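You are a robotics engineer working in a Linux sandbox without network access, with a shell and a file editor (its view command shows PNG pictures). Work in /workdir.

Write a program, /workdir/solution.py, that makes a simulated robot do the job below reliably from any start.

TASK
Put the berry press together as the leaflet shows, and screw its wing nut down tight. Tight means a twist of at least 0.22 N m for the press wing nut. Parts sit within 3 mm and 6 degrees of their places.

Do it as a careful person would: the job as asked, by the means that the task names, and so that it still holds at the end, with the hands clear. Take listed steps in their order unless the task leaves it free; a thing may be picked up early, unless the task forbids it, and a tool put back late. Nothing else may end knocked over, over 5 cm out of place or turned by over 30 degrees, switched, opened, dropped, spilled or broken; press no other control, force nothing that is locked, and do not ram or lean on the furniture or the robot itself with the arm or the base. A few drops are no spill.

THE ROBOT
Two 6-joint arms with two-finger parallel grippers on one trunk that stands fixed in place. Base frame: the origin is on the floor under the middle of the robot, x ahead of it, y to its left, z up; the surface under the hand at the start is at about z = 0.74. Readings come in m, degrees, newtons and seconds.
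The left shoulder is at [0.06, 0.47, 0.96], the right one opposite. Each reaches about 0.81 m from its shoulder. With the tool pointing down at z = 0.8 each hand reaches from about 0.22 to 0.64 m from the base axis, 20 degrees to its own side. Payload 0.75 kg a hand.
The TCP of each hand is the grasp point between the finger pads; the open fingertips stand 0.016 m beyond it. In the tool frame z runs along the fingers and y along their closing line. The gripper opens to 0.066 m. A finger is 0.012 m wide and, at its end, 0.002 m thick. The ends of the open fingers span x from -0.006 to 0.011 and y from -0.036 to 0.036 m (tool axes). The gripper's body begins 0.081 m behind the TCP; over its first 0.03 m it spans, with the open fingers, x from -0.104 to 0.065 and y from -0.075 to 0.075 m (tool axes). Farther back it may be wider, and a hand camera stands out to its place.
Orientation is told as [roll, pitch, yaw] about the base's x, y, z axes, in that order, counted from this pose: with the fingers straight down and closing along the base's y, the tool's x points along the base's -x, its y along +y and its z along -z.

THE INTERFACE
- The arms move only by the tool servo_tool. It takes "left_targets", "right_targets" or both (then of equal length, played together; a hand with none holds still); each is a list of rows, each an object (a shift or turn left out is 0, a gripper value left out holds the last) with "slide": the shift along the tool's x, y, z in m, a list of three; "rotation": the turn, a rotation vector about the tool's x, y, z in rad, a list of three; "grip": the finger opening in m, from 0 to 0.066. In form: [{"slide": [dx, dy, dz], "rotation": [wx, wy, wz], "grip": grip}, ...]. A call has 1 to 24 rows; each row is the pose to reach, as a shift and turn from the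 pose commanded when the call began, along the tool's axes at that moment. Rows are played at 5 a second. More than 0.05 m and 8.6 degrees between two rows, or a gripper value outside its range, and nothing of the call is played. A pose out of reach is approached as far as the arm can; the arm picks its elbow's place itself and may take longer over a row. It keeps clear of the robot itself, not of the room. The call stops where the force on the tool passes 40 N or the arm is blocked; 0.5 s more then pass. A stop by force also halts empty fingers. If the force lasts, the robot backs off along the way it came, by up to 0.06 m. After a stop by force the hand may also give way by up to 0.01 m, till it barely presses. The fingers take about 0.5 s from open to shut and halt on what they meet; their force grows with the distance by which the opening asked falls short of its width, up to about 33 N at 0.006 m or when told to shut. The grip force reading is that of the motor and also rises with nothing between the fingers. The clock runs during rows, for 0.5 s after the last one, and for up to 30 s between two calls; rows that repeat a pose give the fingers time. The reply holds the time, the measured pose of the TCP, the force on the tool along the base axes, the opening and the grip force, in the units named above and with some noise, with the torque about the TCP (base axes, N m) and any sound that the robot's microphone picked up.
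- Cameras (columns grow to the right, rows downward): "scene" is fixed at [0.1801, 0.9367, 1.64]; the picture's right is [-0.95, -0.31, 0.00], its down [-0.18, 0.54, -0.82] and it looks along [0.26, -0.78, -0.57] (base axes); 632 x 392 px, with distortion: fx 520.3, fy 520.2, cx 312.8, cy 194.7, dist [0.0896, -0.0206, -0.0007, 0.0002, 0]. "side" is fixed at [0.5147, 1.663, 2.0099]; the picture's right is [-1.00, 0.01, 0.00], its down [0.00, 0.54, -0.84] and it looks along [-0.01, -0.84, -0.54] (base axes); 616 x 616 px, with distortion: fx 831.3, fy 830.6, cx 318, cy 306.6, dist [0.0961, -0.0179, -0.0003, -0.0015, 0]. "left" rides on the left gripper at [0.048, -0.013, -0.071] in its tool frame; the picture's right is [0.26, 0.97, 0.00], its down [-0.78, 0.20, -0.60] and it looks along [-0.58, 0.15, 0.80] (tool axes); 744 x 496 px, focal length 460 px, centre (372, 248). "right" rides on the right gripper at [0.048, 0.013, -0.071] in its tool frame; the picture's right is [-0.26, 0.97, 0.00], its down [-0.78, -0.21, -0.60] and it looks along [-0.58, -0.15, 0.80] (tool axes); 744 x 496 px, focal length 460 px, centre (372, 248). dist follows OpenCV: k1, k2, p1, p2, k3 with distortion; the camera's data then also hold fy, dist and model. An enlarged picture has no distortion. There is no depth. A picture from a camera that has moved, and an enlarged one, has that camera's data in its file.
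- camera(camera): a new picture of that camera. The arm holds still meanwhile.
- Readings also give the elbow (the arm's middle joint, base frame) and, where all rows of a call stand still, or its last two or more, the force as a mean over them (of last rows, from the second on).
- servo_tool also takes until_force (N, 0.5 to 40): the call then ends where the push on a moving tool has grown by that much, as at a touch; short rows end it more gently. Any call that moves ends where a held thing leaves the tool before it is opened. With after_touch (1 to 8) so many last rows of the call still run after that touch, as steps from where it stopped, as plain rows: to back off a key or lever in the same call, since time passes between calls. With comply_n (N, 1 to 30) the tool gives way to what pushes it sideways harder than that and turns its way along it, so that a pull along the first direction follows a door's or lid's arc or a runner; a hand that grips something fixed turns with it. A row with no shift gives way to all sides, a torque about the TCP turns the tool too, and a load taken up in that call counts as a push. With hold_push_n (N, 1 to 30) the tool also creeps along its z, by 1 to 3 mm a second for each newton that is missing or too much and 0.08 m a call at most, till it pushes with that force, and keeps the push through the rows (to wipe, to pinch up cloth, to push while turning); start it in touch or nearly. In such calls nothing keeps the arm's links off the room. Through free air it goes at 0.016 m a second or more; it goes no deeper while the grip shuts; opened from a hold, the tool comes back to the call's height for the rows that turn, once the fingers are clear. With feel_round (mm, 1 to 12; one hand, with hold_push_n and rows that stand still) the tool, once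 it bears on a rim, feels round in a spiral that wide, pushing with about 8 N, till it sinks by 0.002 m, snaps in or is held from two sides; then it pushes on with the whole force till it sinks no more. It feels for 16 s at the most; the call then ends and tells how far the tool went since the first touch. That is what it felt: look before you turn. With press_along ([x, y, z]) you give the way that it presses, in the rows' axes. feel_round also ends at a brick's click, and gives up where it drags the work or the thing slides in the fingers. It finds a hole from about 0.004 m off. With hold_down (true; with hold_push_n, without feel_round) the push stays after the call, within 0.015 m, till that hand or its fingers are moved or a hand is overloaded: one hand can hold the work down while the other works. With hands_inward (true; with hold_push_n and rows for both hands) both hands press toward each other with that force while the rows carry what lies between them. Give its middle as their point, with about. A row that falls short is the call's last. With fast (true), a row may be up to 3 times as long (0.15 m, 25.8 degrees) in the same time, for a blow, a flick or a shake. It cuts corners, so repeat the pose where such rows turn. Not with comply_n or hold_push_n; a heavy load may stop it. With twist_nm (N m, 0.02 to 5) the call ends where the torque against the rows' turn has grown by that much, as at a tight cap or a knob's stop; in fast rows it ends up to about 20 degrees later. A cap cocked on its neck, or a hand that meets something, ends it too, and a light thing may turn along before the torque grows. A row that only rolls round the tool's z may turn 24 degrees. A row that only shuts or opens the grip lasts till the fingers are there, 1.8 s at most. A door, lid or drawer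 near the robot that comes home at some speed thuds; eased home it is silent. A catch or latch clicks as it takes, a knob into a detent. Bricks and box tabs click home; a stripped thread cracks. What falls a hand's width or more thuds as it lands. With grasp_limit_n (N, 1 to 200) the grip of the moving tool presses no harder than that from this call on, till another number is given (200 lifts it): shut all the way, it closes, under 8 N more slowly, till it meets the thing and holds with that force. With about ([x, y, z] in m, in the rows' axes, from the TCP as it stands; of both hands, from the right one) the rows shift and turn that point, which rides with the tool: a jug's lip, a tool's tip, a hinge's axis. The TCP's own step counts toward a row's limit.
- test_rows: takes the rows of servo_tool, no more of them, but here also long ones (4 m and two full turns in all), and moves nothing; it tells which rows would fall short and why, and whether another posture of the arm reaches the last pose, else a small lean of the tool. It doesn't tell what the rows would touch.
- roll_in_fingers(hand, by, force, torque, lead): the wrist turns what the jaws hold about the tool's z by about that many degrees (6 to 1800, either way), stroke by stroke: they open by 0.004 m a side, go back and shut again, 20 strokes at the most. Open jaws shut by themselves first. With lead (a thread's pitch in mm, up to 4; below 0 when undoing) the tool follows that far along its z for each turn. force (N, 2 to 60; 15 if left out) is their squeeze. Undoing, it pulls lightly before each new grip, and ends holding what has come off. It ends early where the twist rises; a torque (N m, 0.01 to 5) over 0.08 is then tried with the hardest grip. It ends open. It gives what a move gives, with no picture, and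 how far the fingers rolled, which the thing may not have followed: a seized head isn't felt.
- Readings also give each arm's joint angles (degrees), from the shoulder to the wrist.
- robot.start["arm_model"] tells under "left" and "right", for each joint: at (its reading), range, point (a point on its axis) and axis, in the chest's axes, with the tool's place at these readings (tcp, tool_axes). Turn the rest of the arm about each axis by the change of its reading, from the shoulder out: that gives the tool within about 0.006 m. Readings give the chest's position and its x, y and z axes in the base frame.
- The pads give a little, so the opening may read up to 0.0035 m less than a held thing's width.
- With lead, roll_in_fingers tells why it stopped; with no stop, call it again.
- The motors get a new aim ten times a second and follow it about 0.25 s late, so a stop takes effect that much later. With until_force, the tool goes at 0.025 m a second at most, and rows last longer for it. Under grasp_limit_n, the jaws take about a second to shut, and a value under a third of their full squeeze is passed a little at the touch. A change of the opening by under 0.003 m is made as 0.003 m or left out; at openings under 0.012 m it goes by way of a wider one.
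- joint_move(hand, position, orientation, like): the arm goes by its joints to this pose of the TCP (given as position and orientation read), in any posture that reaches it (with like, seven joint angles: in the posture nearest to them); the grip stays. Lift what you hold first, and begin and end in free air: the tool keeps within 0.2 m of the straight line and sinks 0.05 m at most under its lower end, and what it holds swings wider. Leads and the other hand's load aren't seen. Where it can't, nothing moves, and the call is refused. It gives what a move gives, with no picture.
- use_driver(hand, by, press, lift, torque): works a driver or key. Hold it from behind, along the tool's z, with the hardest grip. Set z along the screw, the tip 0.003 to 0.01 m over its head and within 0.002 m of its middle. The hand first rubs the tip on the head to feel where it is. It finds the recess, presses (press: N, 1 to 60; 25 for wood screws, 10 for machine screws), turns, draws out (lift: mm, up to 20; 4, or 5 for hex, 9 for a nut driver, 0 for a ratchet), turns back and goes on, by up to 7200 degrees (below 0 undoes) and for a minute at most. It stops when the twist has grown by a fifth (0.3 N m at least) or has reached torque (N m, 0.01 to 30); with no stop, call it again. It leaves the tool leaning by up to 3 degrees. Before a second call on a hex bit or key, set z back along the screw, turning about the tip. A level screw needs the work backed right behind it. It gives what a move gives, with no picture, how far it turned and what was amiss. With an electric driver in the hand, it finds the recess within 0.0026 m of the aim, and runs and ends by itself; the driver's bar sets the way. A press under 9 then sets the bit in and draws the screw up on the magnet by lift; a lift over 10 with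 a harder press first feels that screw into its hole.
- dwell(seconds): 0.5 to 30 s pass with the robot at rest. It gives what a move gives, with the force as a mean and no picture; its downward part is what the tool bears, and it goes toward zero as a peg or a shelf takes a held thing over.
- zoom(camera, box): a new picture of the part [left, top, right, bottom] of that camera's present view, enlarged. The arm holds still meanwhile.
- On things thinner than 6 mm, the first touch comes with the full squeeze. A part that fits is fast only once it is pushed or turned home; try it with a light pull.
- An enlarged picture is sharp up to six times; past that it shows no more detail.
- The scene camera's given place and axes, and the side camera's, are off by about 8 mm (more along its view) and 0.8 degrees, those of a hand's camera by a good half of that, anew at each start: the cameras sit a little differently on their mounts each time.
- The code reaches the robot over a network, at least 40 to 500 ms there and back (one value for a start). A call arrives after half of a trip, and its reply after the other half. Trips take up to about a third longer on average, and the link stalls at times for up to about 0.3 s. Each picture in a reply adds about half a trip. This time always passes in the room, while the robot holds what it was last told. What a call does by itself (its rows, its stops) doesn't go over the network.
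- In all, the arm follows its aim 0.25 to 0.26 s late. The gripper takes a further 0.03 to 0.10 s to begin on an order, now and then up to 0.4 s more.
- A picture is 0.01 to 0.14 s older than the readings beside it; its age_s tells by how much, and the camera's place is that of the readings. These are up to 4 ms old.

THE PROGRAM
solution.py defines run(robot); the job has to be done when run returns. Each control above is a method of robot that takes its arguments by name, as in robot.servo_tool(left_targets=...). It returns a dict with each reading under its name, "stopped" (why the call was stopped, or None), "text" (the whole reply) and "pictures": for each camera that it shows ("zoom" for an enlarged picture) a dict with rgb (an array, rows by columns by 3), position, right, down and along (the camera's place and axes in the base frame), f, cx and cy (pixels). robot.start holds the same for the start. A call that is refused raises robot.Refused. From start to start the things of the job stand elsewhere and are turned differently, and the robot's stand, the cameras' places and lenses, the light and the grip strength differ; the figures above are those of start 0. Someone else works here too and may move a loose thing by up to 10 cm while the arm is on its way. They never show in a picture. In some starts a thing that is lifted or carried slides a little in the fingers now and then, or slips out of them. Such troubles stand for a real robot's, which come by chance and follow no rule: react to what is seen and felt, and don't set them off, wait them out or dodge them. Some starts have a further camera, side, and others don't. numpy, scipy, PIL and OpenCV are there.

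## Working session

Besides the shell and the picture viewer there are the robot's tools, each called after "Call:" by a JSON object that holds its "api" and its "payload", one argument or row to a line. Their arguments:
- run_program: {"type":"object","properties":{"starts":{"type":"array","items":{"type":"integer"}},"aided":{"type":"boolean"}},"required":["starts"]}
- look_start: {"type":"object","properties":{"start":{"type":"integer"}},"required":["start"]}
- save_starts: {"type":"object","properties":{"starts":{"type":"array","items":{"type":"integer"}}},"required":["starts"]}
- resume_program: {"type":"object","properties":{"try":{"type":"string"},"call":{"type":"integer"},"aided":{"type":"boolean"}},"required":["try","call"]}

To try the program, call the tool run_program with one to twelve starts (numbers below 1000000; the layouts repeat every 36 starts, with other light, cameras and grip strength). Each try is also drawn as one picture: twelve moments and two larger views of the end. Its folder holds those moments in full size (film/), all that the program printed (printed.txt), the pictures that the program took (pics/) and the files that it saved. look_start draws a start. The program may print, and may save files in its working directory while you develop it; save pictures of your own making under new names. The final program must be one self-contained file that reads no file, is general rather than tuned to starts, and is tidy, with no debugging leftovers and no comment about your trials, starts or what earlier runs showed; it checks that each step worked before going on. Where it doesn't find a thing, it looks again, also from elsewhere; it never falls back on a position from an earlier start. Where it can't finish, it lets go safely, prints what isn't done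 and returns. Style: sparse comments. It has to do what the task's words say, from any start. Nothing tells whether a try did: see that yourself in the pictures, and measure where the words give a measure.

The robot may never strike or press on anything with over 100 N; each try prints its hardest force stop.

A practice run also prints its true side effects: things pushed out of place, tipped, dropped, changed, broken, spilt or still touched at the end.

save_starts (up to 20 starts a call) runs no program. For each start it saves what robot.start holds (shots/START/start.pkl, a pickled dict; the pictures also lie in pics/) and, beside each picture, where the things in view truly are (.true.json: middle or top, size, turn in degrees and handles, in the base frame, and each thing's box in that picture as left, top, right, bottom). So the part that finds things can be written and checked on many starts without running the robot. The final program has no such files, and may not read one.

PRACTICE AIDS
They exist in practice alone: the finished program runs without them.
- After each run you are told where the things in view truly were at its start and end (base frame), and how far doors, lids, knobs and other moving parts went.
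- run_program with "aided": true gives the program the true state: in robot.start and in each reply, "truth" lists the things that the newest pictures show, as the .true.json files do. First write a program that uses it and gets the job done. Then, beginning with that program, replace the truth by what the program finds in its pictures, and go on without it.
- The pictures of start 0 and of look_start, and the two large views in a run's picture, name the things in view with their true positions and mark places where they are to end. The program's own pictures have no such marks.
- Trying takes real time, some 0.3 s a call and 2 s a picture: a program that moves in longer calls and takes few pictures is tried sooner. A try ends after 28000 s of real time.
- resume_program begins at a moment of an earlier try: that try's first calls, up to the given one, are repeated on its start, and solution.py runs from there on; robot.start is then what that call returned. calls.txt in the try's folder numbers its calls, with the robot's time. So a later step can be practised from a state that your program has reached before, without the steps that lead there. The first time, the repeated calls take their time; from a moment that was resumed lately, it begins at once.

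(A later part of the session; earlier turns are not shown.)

```bash
cd /workdir && ls && wc -l src/*.py exp/*.py
```

```text
build.py
dev.py
ev.sh
exp
last.sh
mont.py
off.py
pics
runs
shots
solution.py
src
start0
t.sh
tab.py
tmp
   322 src/a_core.py
   218 src/b_fit.py
   151 src/c_shapes.py
   218 src/d_arm.py
   201 src/e_hand.py
   105 src/f_space.py
   390 src/g_cell.py
   285 src/h_handling.py
   248 src/i_job.py
   177 src/j_nut.py
    43 src/z_run.py
    24 exp/e1.py
    27 exp/e10.py
    17 exp/e2.py
    24 exp/e3.py
    21 exp/e4.py
    13 exp/e5.py
    11 exp/e6.py
    42 exp/e7.py
    57 exp/e8.py
    43 exp/e9.py
    38 exp/full.py
   162 exp/trace.py
  2837 total
```

```bash
cd /workdir && cat src/i_job.py
```

```text
# ---------------------------------------------------------------- the job

def grasps(at, towards, width, spare, tilts):
    return [Grasp(mm(*at), towards * DEG, tilt * DEG, width * MM, spare * MM) for tilt in tilts]


def both_ways(tilts):
    return [sign * tilt for tilt in tilts for sign in (1, -1)]


class Job(Handling):
    def __init__(self, robot):
        super().__init__(robot)
        self.sockets = {}
        self.grid.grasps = grasps((0, 0, 16), 0, 28, 10, np.arange(45, 61, 2.5))
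        self.plate.grasps = grasps((0, 0, 76), 0, 29.6, 10, range(30, 51, 4))
        self.block.grasps = grasps((0, 0, 21), 0, 50, 8, range(20, 61, 5))
        self.collar.grasps = grasps((0, 0, 11.5), 0, 38, 10, range(20, 56, 5))
        self.hoop.grasps = [g for way in (90, -90) for g in grasps((59.8, 0, 31), way, 5.9, 5, range(10, 51, 5))]
        self.nut.grasps = grasps((0, 0, 12.5), 0, 25.6, 8, range(30, 61, 5))
        self.grid.weight, self.hoop.weight, self.plate.weight, self.block.weight, self.collar.weight = 0.8, 1.5, 4.5, 0.5, 0.7
        self.plate.rescues = grasps((0, 0, 76), 0, 29.6, 10, both_ways(range(45, 106, 10)))
        self.block.rescues = grasps((0, 0, 21), 0, 50, 8, both_ways(range(40, 91, 10)))

    def unpack(self):
        super().unpack()
        standing = grasps((0, 0, 100), 0, 9.9, 7, range(10, 66, 5))
        lying = grasps((0, 0, 92), 0, 9.9, 7, both_ways(range(45, 136, 15)))
        for z, tilts in ((92, range(45, 136, 15)), (70, range(50, 131, 20))):
            lying += [Grasp(mm(0, -7 * np.sign(t), z), 90 * DEG, t * DEG, 30 * MM, 5 * MM) for t in both_ways(tilts)]
        for stave in self.staves:
            stave.grasps, stave.rescues = standing, lying

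    def on_rod(self, height, drop=0.0):
        return Seat(self.base.frame.T @ pose(EZ * height), ROD_TOP - height, drop=drop)

    def socket(self, angle):
        T = self.base.frame.T @ upright((0, 0, 0), angle * DEG)
        return Seat(T @ upright([SOCKET_RADIUS, 0, FLOOR], np.pi / 2), SOCKET_TOP - FLOOR, 0.025 * T[:3, 0])

    def spots(self, thing, asides=(0.05, 0.0, -0.05), tumble=(0, 0), pitch=15 * DEG):
        """Seats on the bare table between the arms and the press."""
        rests, seats = thing.rests([tumble], pitch), []
        radius = np.hypot(*apply(rests[0], thing.skin)[:, :2].T).max()
        others = [t for t in self.known() if t is not thing]
        for aside in asides:
            place = self.base.frame.T[:3, 3] - EX * (0.16 + radius * (tumble[0] == 0)) + EY * aside
            if all(t.shape.distance(apply(inv(t.frame.world), [place + EZ * 0.005]))[0] > radius + 0.03 for t in others):
                seats += [Seat(shifted(rest, place)) for rest in rests]
        return seats

    def rescue_spots(self, thing):
        """Seats where a fallen thing can be stood up, and seats where it can be laid down handier first."""
        asides = (0.3, 0.2, 0.1, 0.0, -0.1)
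        return self.spots(thing, asides, pitch=30 * DEG), self.spots(thing, asides, (90, 0), 30 * DEG) * thing.flat

    def choose(self, thing, grasps, seats, spots):
        """The merit, the hand, the grasp and the next seat: one of seats, or a spot from where they are in reach."""
        ways = [(hand, grasp) for hand in self.hands for grasp in grasps]

        def setting(hand, grasp, seats):
            return max([(self.best_turn(hand, thing, grasp.T, grasp.release, s)[0], s) for s in seats],
                       key=first, default=(-np.inf, None))

        picks = [self.best_pick(hand, thing, grasp)[0] for hand, grasp in ways]
        if max(picks, default=-np.inf) == -np.inf:
            return -np.inf,
        ends = [setting(hand, grasp, seats) for hand, grasp in ways]
        sets = [end[0] - 0.3 * (abs(grasp.tilt) - 0.55) ** 2 for end, (_, grasp) in zip(ends, ways)]
        i = np.argmax(np.add(sets, picks))
        best = sets[i] + picks[i], *ways[i], ends[i][1]
        if best[0] < max(sets) - 1.0:
            firsts, seconds = ([i for i in np.argsort(scores)[::-1][:n] if scores[i] > -np.inf]
                               for scores, n in ((picks, 8), (sets, 3 + 5 * (len(seats) > 1))))
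            for spot in spots:
                onward = max([sets[i] + self.best_pick(ways[i][0], thing, ways[i][1], spot.T)[0] for i in seconds],
                             default=-np.inf) - 0.7
                for i in firsts:
                    if onward + picks[i] > best[0]:
                        best = max(best, (onward + picks[i] + setting(*ways[i], [spot])[0], *ways[i], spot), key=first)
        return best

    def plan(self, thing, seat):
        """The hand, the grasp and the next seat on the way to the final one."""
        best = self.choose(thing, thing.grasps, [seat], self.spots(thing))
        if best[0] < -2 and 10 * DEG < tilt_of(thing.frame.world) < 170 * DEG:
            best = max(best, self.choose(thing, thing.rescues, *self.rescue_spots(thing)), key=first)
        if best[0] == -np.inf:
            raise OutOfReach('the %s is out of reach' % thing.name)
        return best[1:]

    def sits(self, thing, seat):
        """Whether the pictures show the thing on the seat."""
        turn = np.round(yaw_of(inv(seat.T) @ thing.frame.world) / np.pi) * np.pi
        T = seat.raised(0, turn)
        thing.put(T, spread(1.5, 2))
        if not self.see(self.all_views(thing), [thing], least=0.62):
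            return False
        off = np.abs(gap(T, thing.frame.world))
        thing.placed = np.linalg.norm(off[:3]) < 2.8 * MM and np.linalg.norm(off[3:5 + bool(thing.symmetry)]) < 5 * DEG
        return thing.placed

    def back_off(self, hand, seat):
        """Gets a hand that met with trouble into free air."""
        if hand.holding():
            foot = hand.held.frame.world[:3, 3] - seat.T[:3, 3]
            rise = seat.entry + 0.015 - foot[2] if np.hypot(*foot[:2]) < 0.015 else 0.0
            hand.lift(max(rise, 0.01))
        elif hand.hold:
            self.let_go(hand)
        for arm in self.hands:
            arm.anchor()

    def put_aside(self, hand):
        """Stands the held thing on the table, or lays it down where it cannot stand."""
        thing, grip = hand.held, inv(hand.held.frame.T)
        handy = self.spots(thing)
        if abs(thing.home[2, 3] - self.table) < 3 * MM:
            handy.append(Seat(upright(np.r_[thing.home[:2, 3], self.table], yaw_of(thing.home))))
        for spots in (handy, *self.rescue_spots(thing)):
            options = [(self.best_turn(hand, thing, grip, hand.hold.release, spot)[0], spot) for spot in spots]
            score, spot = max(options, key=first, default=(-np.inf, None))
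            if score > -np.inf:
                return self.set_down(hand, spot)
        raise Trouble('no free place for the ' + thing.name)

    def find(self, thing, seat):
        """Looks for a thing that has been moved or has fallen."""
        middle = np.r_[thing.centre[:2], self.table]
        guesses = [thing.frame.world] + [thing.home] * (thing.home is not None)
        thing.cov = None
        for hand in self.hands:
            self.rest(hand)
        if np.hypot(*(middle - seat.T[:3, 3])[:2]) < 0.03 and self.sits(thing, seat):
            return
        for place in [middle] + [middle + 0.18 * heading(a) for a in np.radians([180, 90, 270, 0])]:
            thing.put(guesses[0], None)
            if self.track_down(thing, self.views_of(place), place, guesses):
                return
        thing.put(guesses[0], None)
        raise Trouble('cannot find the ' + thing.name)

    def fit(self, thing, seat):
        """Brings a thing to its seat, by way of the table where need be, and makes up for mishaps."""
        hand, goal, mishaps, misses, shaken = self.right, seat, 0, 0, False
        for _ in range(50):
            try:
                if shaken:
                    self.back_off(hand, goal)
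                    shaken = False
                if thing.cov is None:
                    self.find(thing, seat)
                elif not hand.held:
                    hand, grasp, goal = self.plan(thing, seat)
                    self.take(hand, thing, grasp)
                    misses = 0
                elif misses % 3 == 2:
                    self.put_aside(hand)
                else:
                    self.set_down(hand, goal, misses > 0)
                    if goal is seat and not self.sits(thing, seat):
                        raise Lost('the %s does not sit in its place' % thing.name)
            except Trouble as trouble:
                print(trouble)
                mishaps, misses, shaken = mishaps + 1, misses + 1, True
                if isinstance(trouble, Lost) or (hand.held and not hand.holding()):
                    thing.cov = None
                if mishaps > 9 or isinstance(trouble, OutOfReach):
                    raise
            if thing.placed:
                return
        raise Trouble('the %s does not get to its place' % thing.name)

    def withdraw(self):
        """Sets down what is still held and takes both hands away."""
        def lay_down(hand):
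            if hand.holding():
                foot = hand.held.frame.T[:3, 3]
                hand.lower(np.r_[apply(hand.tool.T, foot)[:2], self.table], foot, 8 * MM)

        for hand in self.hands:
            for move in (lambda h: h.holding() and self.put_aside(h), lay_down,
                         lambda h: h.hold and self.let_go(h), self.rest):
                try:
                    move(hand)
                except Trouble as trouble:
                    print(trouble)

    def fill(self, angle):
        """Puts a stave into a socket: a stray one if it can be had, else the one nearest to the left arm's side."""
        def urgency(stave):
            return (tilt_of(stave.frame.world) > 10 * DEG) + 3 * stave.centre[1] - stave.centre[0]

        for stave in sorted((s for s in self.staves if not s.placed), key=urgency, reverse=True):
            try:
                self.sockets[stave] = self.socket(angle)
                return self.fit(stave, self.sockets[stave])
            except OutOfReach:
                continue
        raise Trouble('no stave is within reach')

    def lean(self, stave, views):
        """How far a stave leans in its socket, or None if it is not there."""
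        T, options = self.sockets[stave].T, []
        for lean, odds in ((0, 0), (4.5 * DEG, 9), (-4.5 * DEG, 9)):
            stave.put(T, spread(0.4, [3, 0.5, 0.7]))
            fit = self.attempt(views, [stave], reach=0, start={stave.frame: T @ pose(R=rot(EX * lean))})
            options.append((fit.evidence(stave) - odds, fit))
        fit = max(options, key=first)[1]
        stave.put(fit.result[stave.frame], spread(0.7, 0.7))
        return None if fit.evidence(stave) < 0 else tilt_of(inv(T) @ stave.frame.world)

    def straighten(self, stave):
        seat = self.sockets[stave]
        score, hand, grasp = max([(self.best_pick(h, stave, g)[0], h, g) for h in self.hands for g in stave.grasps], key=first)
        try:
            if score > -np.inf:
                self.take(hand, stave, grasp, 0.0)
            if hand.held:
                T = stave.frame.world
                hand.glide(upright(T[:3, 3], yaw_of(T)) @ inv(stave.frame.T), 0.002, free=False)
                self.let_go(hand)
        except Trouble as trouble:
            print(trouble)
            hand.held = None
            stave.put(seat.T, spread(1, 1))
            self.back_off(hand, seat)

    def check_staves(self):
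        """Sees to it that every stave still stands upright in its socket."""
        point = apply(self.base.frame.T, [0, 0, FLOOR + 0.07])
        for _ in range(3):
            for hand in self.hands:
                self.look_at(hand, point, (0.22, 0.28), (35, 50))
            views = [hand.picture() for hand in self.hands] + self.zooms(point, 0.12)
            self.see(views)
            leans = {stave: self.lean(stave, views) for stave in self.staves}
            amiss = [stave for stave, lean in leans.items() if lean is None or lean > 2 * DEG]
            if not amiss:
                return
            for stave in amiss:
                if leans[stave] is None:
                    stave.placed, stave.cov = False, None
                    self.fit(stave, self.sockets[stave])
                else:
                    self.straighten(stave)
```

```bash
cd /workdir && cat src/g_cell.py
```

```text
# ---------------------------------------------------------------- the work cell and what is seen in it

def resting(T, mm, deg):
    """The covariance of a thing at T that may have been shifted or turned on its support."""
    A = np.kron(np.eye(2), T[:3, :3].T)
    height, lean = (0.3, 0.15) if tilt_of(T) < 3 * DEG else (0.8, 1.0)
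    return A @ spread([mm, mm, height], [lean, lean, deg]) @ A.T


def pivoted(point, R, mm, deg):
    """The covariance of a pose that may have shifted along the axes R, and turned about them at a point."""
    A = np.block([[R, np.cross(point, R.T).T], [np.zeros((3, 3)), R]])
    return A @ spread(mm, deg) @ A.T


class Thing(Body):
    """A part, with the covariance of its pose; its frame's origin is the middle of its foot.

    symmetry: the turn after which it looks the same (0: round); tumbles: tilts and rolls in which it may come to lie.
    """

    def __init__(self, name, shape, symmetry=0.0, tumbles=((15, 0),), reversible=False, flat=False):
        super().__init__(shape, Frame(np.eye(4)))
        self.name, self.symmetry, self.tumbles, self.reversible, self.flat = name, symmetry, tumbles, reversible, flat
        self.grasps, self.rescues, self.weight = [], [], 0.3
        self.middle, self.skin = (shape.low + shape.high) / 2, shape.skin(0.009)
        self.cov, self.home, self.placed = None, None, False

    @property
    def centre(self):
        return apply(self.frame.world, self.middle)

    def put(self, T, cov, parent=None):
        self.frame.parent, self.cov = parent, cov
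        self.frame.T = np.array(T) if parent is None else inv(parent.world) @ T

    def turns(self):
        return np.arange(0, 2 * np.pi - 0.01, self.symmetry or 10 * DEG)

    def likenesses(self):
        """The changes of pose that leave the thing as it is."""
        ends = [np.eye(4)] + [pose(2 * self.middle, rot(EX * np.pi))] * self.reversible
        return [end @ upright((0, 0, 0), turn) for end in ends for turn in self.turns()]

    def rests(self, tumbles=((0, 0),), pitch=15 * DEG):
        """Poses in which the thing lies on the plane z = 0, with its middle above the origin."""
        poses = []
        for tilt, roll in tumbles:
            period = (self.symmetry or pitch) if tilt == 0 else np.pi if tilt == 90 and self.reversible else 2 * np.pi
            for yaw in np.arange(0, period - 0.01, pitch):
                R = rot(EZ * yaw) @ rot(EX * tilt * DEG) @ rot(EZ * roll * DEG)
                poses.append(pose(-R @ self.middle * [1, 1, 0] - EZ * (self.skin @ R[2]).min(), R))
        return poses


class Eye:
    """A camera that stands in the room."""

    def __init__(self, robot, name):
        self.robot, self.name = robot, name
        picture = robot.start['pictures'][name]
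        self.whole, self.bulge = View(picture), picture.get('dist', [0])[0]
        self.frame, self.cov = self.whole.frame, spread([10, 10, 14], 0.8)

    def picture(self, centre, radius):
        """An enlarged view of a ball, or None if that is out of sight."""
        whole = self.whole
        uv, depth = whole.project(centre)
        if not whole.inside(uv, 0):
            return None
        off = uv - whole.centre
        uv = whole.centre + off * (1 + self.bulge * (off @ off) / whole.f ** 2)
        half = whole.size * np.clip(radius * whole.f / depth / whole.size.min(), 1 / 12, 0.5)
        uv = np.clip(uv, half, whole.size - half)
        reply = self.robot.zoom(camera=self.name, box=np.r_[uv - half, uv + half].tolist())
        return View(reply['pictures']['zoom'], self.frame)


class Cell:
    def __init__(self, robot):
        self.hands = []
        self.left, self.right = Hand(robot, 'left', self.hands), Hand(robot, 'right', self.hands)
        self.eyes = [Eye(robot, name) for name in ('scene', 'side') if name in robot.start['pictures']]
        self.table = TABLE
        self.base, self.rack = Thing('base', base_shape(), 2 * np.pi), Thing('rack', rack_shape(True), np.pi)
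        self.grid = Thing('drain grid', turned_shape([(43.6, 4), (14, 20)]))
        self.hoop = Thing('basket hoop', hoop_shape(), np.pi)
        self.plate = Thing('pressing plate', turned_shape([(46.8, 11.5), (14.8, 85)], 1.0), tumbles=((15, 0), (114, 0)))
        self.block = Thing('pressing block', ring_shape(24.95, 32, 1), tumbles=((15, 0), (90, 0)), reversible=True)
        self.collar = Thing('thrust collar', ring_shape(19, 11, 0), reversible=True)
        self.nut = Thing('wing nut', nut_shape(), np.pi)
        self.parts = [self.grid, self.hoop, self.plate, self.block, self.collar, self.nut]
        self.staves = []
        self.marks = [self.base, self.rack]
        self.things = self.marks + self.parts
        self.trunk = Body(Shape(), Frame(np.eye(4)))
        self.trunk.shape.block(pose([-0.1, 0, 0.5]), [0.62, 1.4, 0.87])

    def other(self, hand):
        return self.right if hand is self.left else self.left

    def known(self):
        return [thing for thing in self.things if thing.cov is not None]

    def space(self, hand, ignore=(), width=None, load=None, others=None):
        obstacles = [t for t in self.known() if t is not hand.held and t not in ignore]
        if load is None and hand.held:
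            load = apply(hand.held.frame.T, hand.held.skin)
        others = self.other(hand).bodies if others is None else others
        return Space(hand, obstacles + others + [self.trunk], self.table, width, load)

    def make_room(self, hand, poses):
        """Takes the other hand aside if it stands near any of the poses."""
        other, load = self.other(hand), apply(hand.held.frame.T, hand.held.skin) if hand.held else None
        if Space(hand, other.bodies, -np.inf, OPEN, load).clearance(hand.error.solve(np.array(poses))).min() < 0.02:
            others = hand.bodies + [body for T in poses for body in hand.bodies_at(T)]
            aside = self.viewpoints(other, poses[-1][:3, 3], (0.21, 0.27), (15, 30), others=others)
            self.go(other, aside[0] if aside else self.rest_pose(other))

    def go(self, hand, T, opening=None, polite=False):
        space = self.space(hand, width=opening and max(opening, hand.width))
        route = space.route(hand.error.solve(T))
        if route:
            return space.travel(route, opening)
        if polite:
            raise Trouble('no free way for the %s arm' % hand.name)
        self.go(self.other(hand), self.rest_pose(self.other(hand)), polite=True)
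        self.go(hand, T, opening, polite=True)

    def rest_pose(self, hand):
        """A drawn-in pose that hides the least of the table from the room's cameras."""
        area = np.array([[x, y, self.table + 0.05] for x in np.linspace(0.4, 0.75, 8) for y in np.linspace(-0.5, 0.3, 17)])
        side, options = np.sign(hand.chain.shoulder[1]), []
        for swing in side * np.radians([-15, 0, 15, 35] if side > 0 else [-15, 0, 12]):
            T = pose(hand.chain.shoulder + 0.2 * heading(swing) + 0.09 * EZ, leaning(swing, 5 * DEG))
            parts = zip([link.shape for link in hand.links] + [PALM], hand.chain.links(hand.chain.inverse(T)))
            hidden = sum(shape.hides(apply(inv(F), eye.frame.T[:3, 3]), apply(inv(F), area), 0.01).sum()
                         for shape, F in parts for eye in self.eyes)
            options.append((hidden + side * swing, T))
        return min(options, key=lambda option: option[0])[1]

    def rest(self, hand):
        self.go(hand, self.rest_pose(hand))

    def zooms(self, centre, radius):
        return [view for view in (eye.picture(centre, radius) for eye in self.eyes) if view]

    def stage(self, views, subjects):
        """Tells each view what to fit and what only hides; gives the frames that may move."""
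        marks = [t for t in self.marks if t.cov is not None and t not in subjects]
        scenery = self.known() + [body for hand in self.hands for body in hand.bodies]
        free = {thing.frame: thing.cov for thing in subjects}
        for view in views:
            unseen = [body for hand in self.hands if view.frame is hand.camera for body in hand.links + [hand.lens]]
            view.bodies = marks + list(subjects)
            view.screens = [body for body in scenery if body not in view.bodies + unseen]
        for hand in self.hands:
            if hand.held in subjects or any(view.frame is hand.camera for view in views):
                free[hand.tool] = hand.error.covariance(hand.q)
        for eye in self.eyes:
            if any(view.frame is eye.frame for view in views):
                free[eye.frame] = eye.cov + spread(0.1, 0.005)
        return free

    def attempt(self, views, subjects, reach=None, seed=0, start=()):
        """Fits the views and moves nothing; the fit keeps the poses that it found."""
        fit = Fit(views, self.stage(views, subjects))
        for frame in start:
            frame.T = start[frame]
        fit.run(reach, seed)
        for frame, T in zip(fit.frames, fit.prior):
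            fit.result[frame], frame.T = frame.T, T
        return fit

    def adopt(self, fit, subjects):
        for frame, T in fit.result.items():
            frame.T = T
        places = [thing.frame.world for thing in subjects]
        for hand in self.hands:
            if hand.tool in fit.frames:
                hand.error.learn(hand.q, hand.tool.T, fit.covariance(hand.tool))
                hand.refresh()
        for eye in self.eyes:
            if eye.frame in fit.frames:
                eye.cov = fit.covariance(eye.frame)
        for thing, T in zip(subjects, places):
            thing.put(T, fit.covariance(thing.frame), thing.frame.parent)

    def see(self, views, subjects=(), least=0.45, reach=None):
        """Fits the views and takes over the result, unless too few of the expected edges were there."""
        for seed in range(3):
            fit = self.attempt(views, subjects, reach, seed)
            if all(share > least and amount > 12 for share, amount in map(fit.share, subjects or [None])):
                self.adopt(fit, subjects)
                return True
        return False

    def scan(self, views, thing, cov):
        """Turns a thing about its axis to the angle at which it fits the views best."""
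        T, fits = thing.frame.world, []
        for angle in np.arange(0, thing.symmetry, 5 * DEG):
            thing.put(T @ upright((0, 0, 0), wrap(angle, thing.symmetry)), cov)
            fits.append(self.attempt(views, [thing], reach=0))
        thing.put(max(fits, key=lambda fit: fit.evidence(thing)).result[thing.frame], cov)

    def viewpoints(self, hand, point, distances=(0.22, 0.28), slopes=(35, 50), near=None, others=None):
        """Reachable, free tool poses whose camera sees a point above its fingertips; the handiest first."""
        space, found = self.space(hand, width=OPEN, others=others), []
        near = hand.q if near is None else hand.error.solve(near)
        towards = np.arctan2(*(point - hand.chain.shoulder)[1::-1])
        sight = unit(mm(0, 0, 45) - hand.camera.T[:3, 3])
        rise = np.arctan2(-sight[0], sight[2])
        for bearing in towards + np.radians(range(-75, 76, 15)):
            for distance in distances:
                for slope in np.radians(slopes):
                    R = leaning(bearing, np.pi / 2 - slope - rise)
                    T = pose(point - R @ (hand.camera.T[:3, 3] + distance * sight), R)
                    room, clear = space.rate(T[None])
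                    if room > 3 * DEG and clear > 0.025:
                        found.append((space.length(near, hand.error.solve(T)), T))
        return [T for _, T in sorted(found, key=lambda item: item[0])]

    def look_at(self, hand, point, distances, slopes):
        self.go(hand, (self.viewpoints(hand, point, distances, slopes) or [self.rest_pose(hand)])[0], OPEN)

    def calibrate(self, hand):
        """Finds where the camera truly sits on the hand, from the fingers in its picture."""
        for attempt in range(6):
            view = hand.picture()
            view.bodies = hand.fingers
            hand.camera.T = hand.given_mount.copy()
            if Fit([view], {hand.camera: spread([3, 3, 6], 0.35)}).run(80, attempt).share()[0] > 0.8:
                return
            self.go(hand, shifted(self.rest_pose(hand), [0.05 + 0.03 * attempt, 0, -0.015 * attempt]))
        raise Trouble('the %s camera does not show its fingers' % hand.name)

    def search(self, thing, view, middle, radius, spacing):
        """Looks for a thing that stands on the table in one view, and takes over the best place that fits."""
        finder, reach = Finder(view, np.r_[middle[:2], self.table], spacing), 4 * spacing * view.f / view.project(middle)[1]
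        was, best, thing.cov = (thing.frame.world, thing.cov), (0.66, None), None
        self.stage([view], [])
        for score, T in finder.best(thing.shape, thing.rests(), radius):
            if score < 0.24:
                break
            thing.put(T, resting(T, 5, 8))
            fit = self.attempt([view], [thing], reach)
            share, amount = fit.share(thing)
            view.bodies, view.screens = [thing], []
            share *= min(1, 1.4 * amount / view.edges(thing, whole=True)[4].sum())
            if share > best[0]:
                best = share, fit.result[thing.frame]
        if best[1] is not None:
            thing.put(best[1], resting(best[1], 5, 8))
            if self.see([view], [thing], reach=reach):
                return True
        thing.put(*was)
        return False

    def prospects(self, places, radius):
        """Views of the places, one after another: from the room's cameras, then from the hands."""
        for eye in self.eyes:
            for place in places:
                view = eye.picture(place, radius)
                if view:
                    yield view, place
        for pick in (0, -1):
            for place in places:
                hand = self.left if place[1] > 0 else self.right
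                poses = self.viewpoints(hand, place, (0.28, 0.34), (50, 62))
                if poses:
                    self.go(hand, poses[pick])
                    yield hand.picture(), place

    def locate(self, things, places, radius=0.15, spacing=2.5 * MM):
        """Finds things that stand on the table near any of the places."""
        missing = list(things)
        for view, place in self.prospects(places, radius):
            for thing in list(missing):
                if self.search(thing, view, place, 1.6 * radius, spacing):
                    missing.remove(thing)
            if not missing:
                return
        raise Trouble('cannot find the ' + ', the '.join(thing.name for thing in missing))

    def still(self, view):
        """Pins a view down, with all that stands in its way now, so that the hands may move on."""
        self.see([view])
        view.frame = Frame(view.frame.world)
        view.bodies, view.screens = [], [Body(b.shape, Frame(b.frame.world)) for b in view.bodies + view.screens]
        return view

    def views_of(self, place):
        """Still views of a place from the room's cameras and from two or three poses of the hands."""
        views, taken = [self.still(view) for view in self.zooms(place, 0.16)], []
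        near, far = sorted(self.hands, key=lambda hand: np.linalg.norm(hand.chain.shoulder - place))
        for hand in (near, near, far):
            poses = self.viewpoints(hand, place, (0.26, 0.32), (48, 62))
            if poses:
                taken.append(max(poses, key=lambda T: min([np.linalg.norm((T - U)[:3, 3]) for U in taken], default=0)))
                self.go(hand, taken[-1], OPEN)
                views.append(self.still(hand.picture()))
                self.rest(hand)
        return views

    def track_down(self, thing, views, place, guesses=()):
        """Looks for a thing in any pose and at any height near a place, in still views from several sides."""
        finders = [Finder(view, place, 4 * MM, [b for b in view.screens if b.shape is thing.shape]) for view in views]

        def candidates(rests):
            found = []
            for finder in finders:
                for _, T in finder.best(thing.shape, rests, 0.16, 30):
                    ray = finder.view.frame.T[:3, 3] - apply(T, thing.middle)
                    shifts = np.outer(np.arange(0, min(0.2, 0.5 * ray[2]), 3 * MM) / ray[2], ray)
                    scores = sum(other.scores(thing.shape, T, shifts) for other in finders)
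                    found.append((scores.max(), shifted(T, shifts[scores.argmax()])))
            return [T for _, T in distinct(found, 6, 8 * MM)]

        def trial(T, seed):
            free = {view.frame: spread(0.3, 0.06) for view in views}
            for mm, deg in ((4, [6, 6, 12]), (1.5, [2, 2, 5])):
                thing.put(T, None)
                fit = Fit(views, {thing.frame: pivoted(thing.middle, np.eye(3), mm, deg), **free}).run(seed=seed)
                T = thing.frame.T
                for frame, prior in zip(fit.frames, fit.prior):
                    frame.T = prior
            seen = sum(share > 0.55 and amount > 20 for share, amount in fit.support.values())
            above = apply(T, thing.skin)[:, 2].min() > self.table - 4 * MM
            return fit.evidence(thing) * (seen > 1 and above), fit.share()[0], T, fit.covariance(thing.frame)

        for view in views:
            view.bodies = [thing]
        best = 0, 0
        for stage in (lambda: guesses, lambda: candidates(thing.rests()),
                      lambda: candidates(thing.rests(thing.tumbles, 7.5 * DEG))):
            best = max([best] + [trial(T, seed) for T in stage() for seed in range(2)], key=first)
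            if best[1] > 0.75:
                break
        if best[1] > 0.58:
            thing.put(*best[2:])
        return best[1] > 0.58

    def survey(self):
        for hand in self.hands:
            hand.anchor()
            self.rest(hand)
            self.calibrate(hand)
        area = [np.array([x, y, self.table]) for y in (0, -0.25, 0.25, -0.45, 0.45) for x in (0.5, 0.68)]
        self.locate([self.base], area, 0.2, 5 * MM)
        self.table = self.base.frame.T[2, 3]
        for eye in self.eyes:
            eye.cov = spread([10, 10, 14], 0.8)
            for radius in (0.25, 0.14):
                view = eye.picture(self.base.centre, radius)
                if view:
                    self.see([view])
        for hand in self.hands:
            self.train(hand)
        self.locate([self.rack], area[4:] + area[:4], 0.2, 5 * MM)
        self.look_at(self.left, self.rack.centre, (0.28, 0.34), (35, 50))
        self.rack.cov = resting(self.rack.frame.T, 2, 0.5)
        self.see([self.left.picture()] + self.zooms(self.rack.centre, 0.2), [self.rack])
        self.rest(self.left)
        self.unpack()
        self.locate(self.parts, area[2:4] + area[6:8] + area[:2] + area[4:6] + area[8:])

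    def unpack(self):
        """Tells the staves apart from their rack."""
        self.rack.shape, shape = rack_shape(), stave_shape()
        tumbles = [(90, 0), (90, 90), (78, 0), (78, 90), (65, 0), (50, 0), (35, 0), (20, 0)]
        for x, y in RACK_SLOTS:
            self.staves.append(Thing('stave', shape, np.pi, tumbles, reversible=True, flat=True))
            self.staves[-1].put(self.rack.frame.T @ upright([x, y, RACK_FLOOR], np.pi / 2), spread(0.7, 0.5))
        self.things += self.staves

    def train(self, hand):
        """Learns the arm's errors from a few different views of the press's base."""
        point, seen = apply(self.base.frame.T, [0, 0, FLOOR]), []
        for _ in range(8):
            poses = self.viewpoints(hand, point, (0.26, 0.32), (38, 55))
            if seen:
                Q = hand.error.solve(np.array(poses))
                poses = [poses[np.argmax(np.linalg.norm(Q[:, None] - seen, axis=2).min(1))]]
            self.go(hand, poses[0])
            seen.append(hand.q)
            if self.see([hand.picture()], least=0.6) and len(seen) >= 3:
                return self.rest(hand)
        raise Trouble('the %s hand cannot make out the base' % hand.name)
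```

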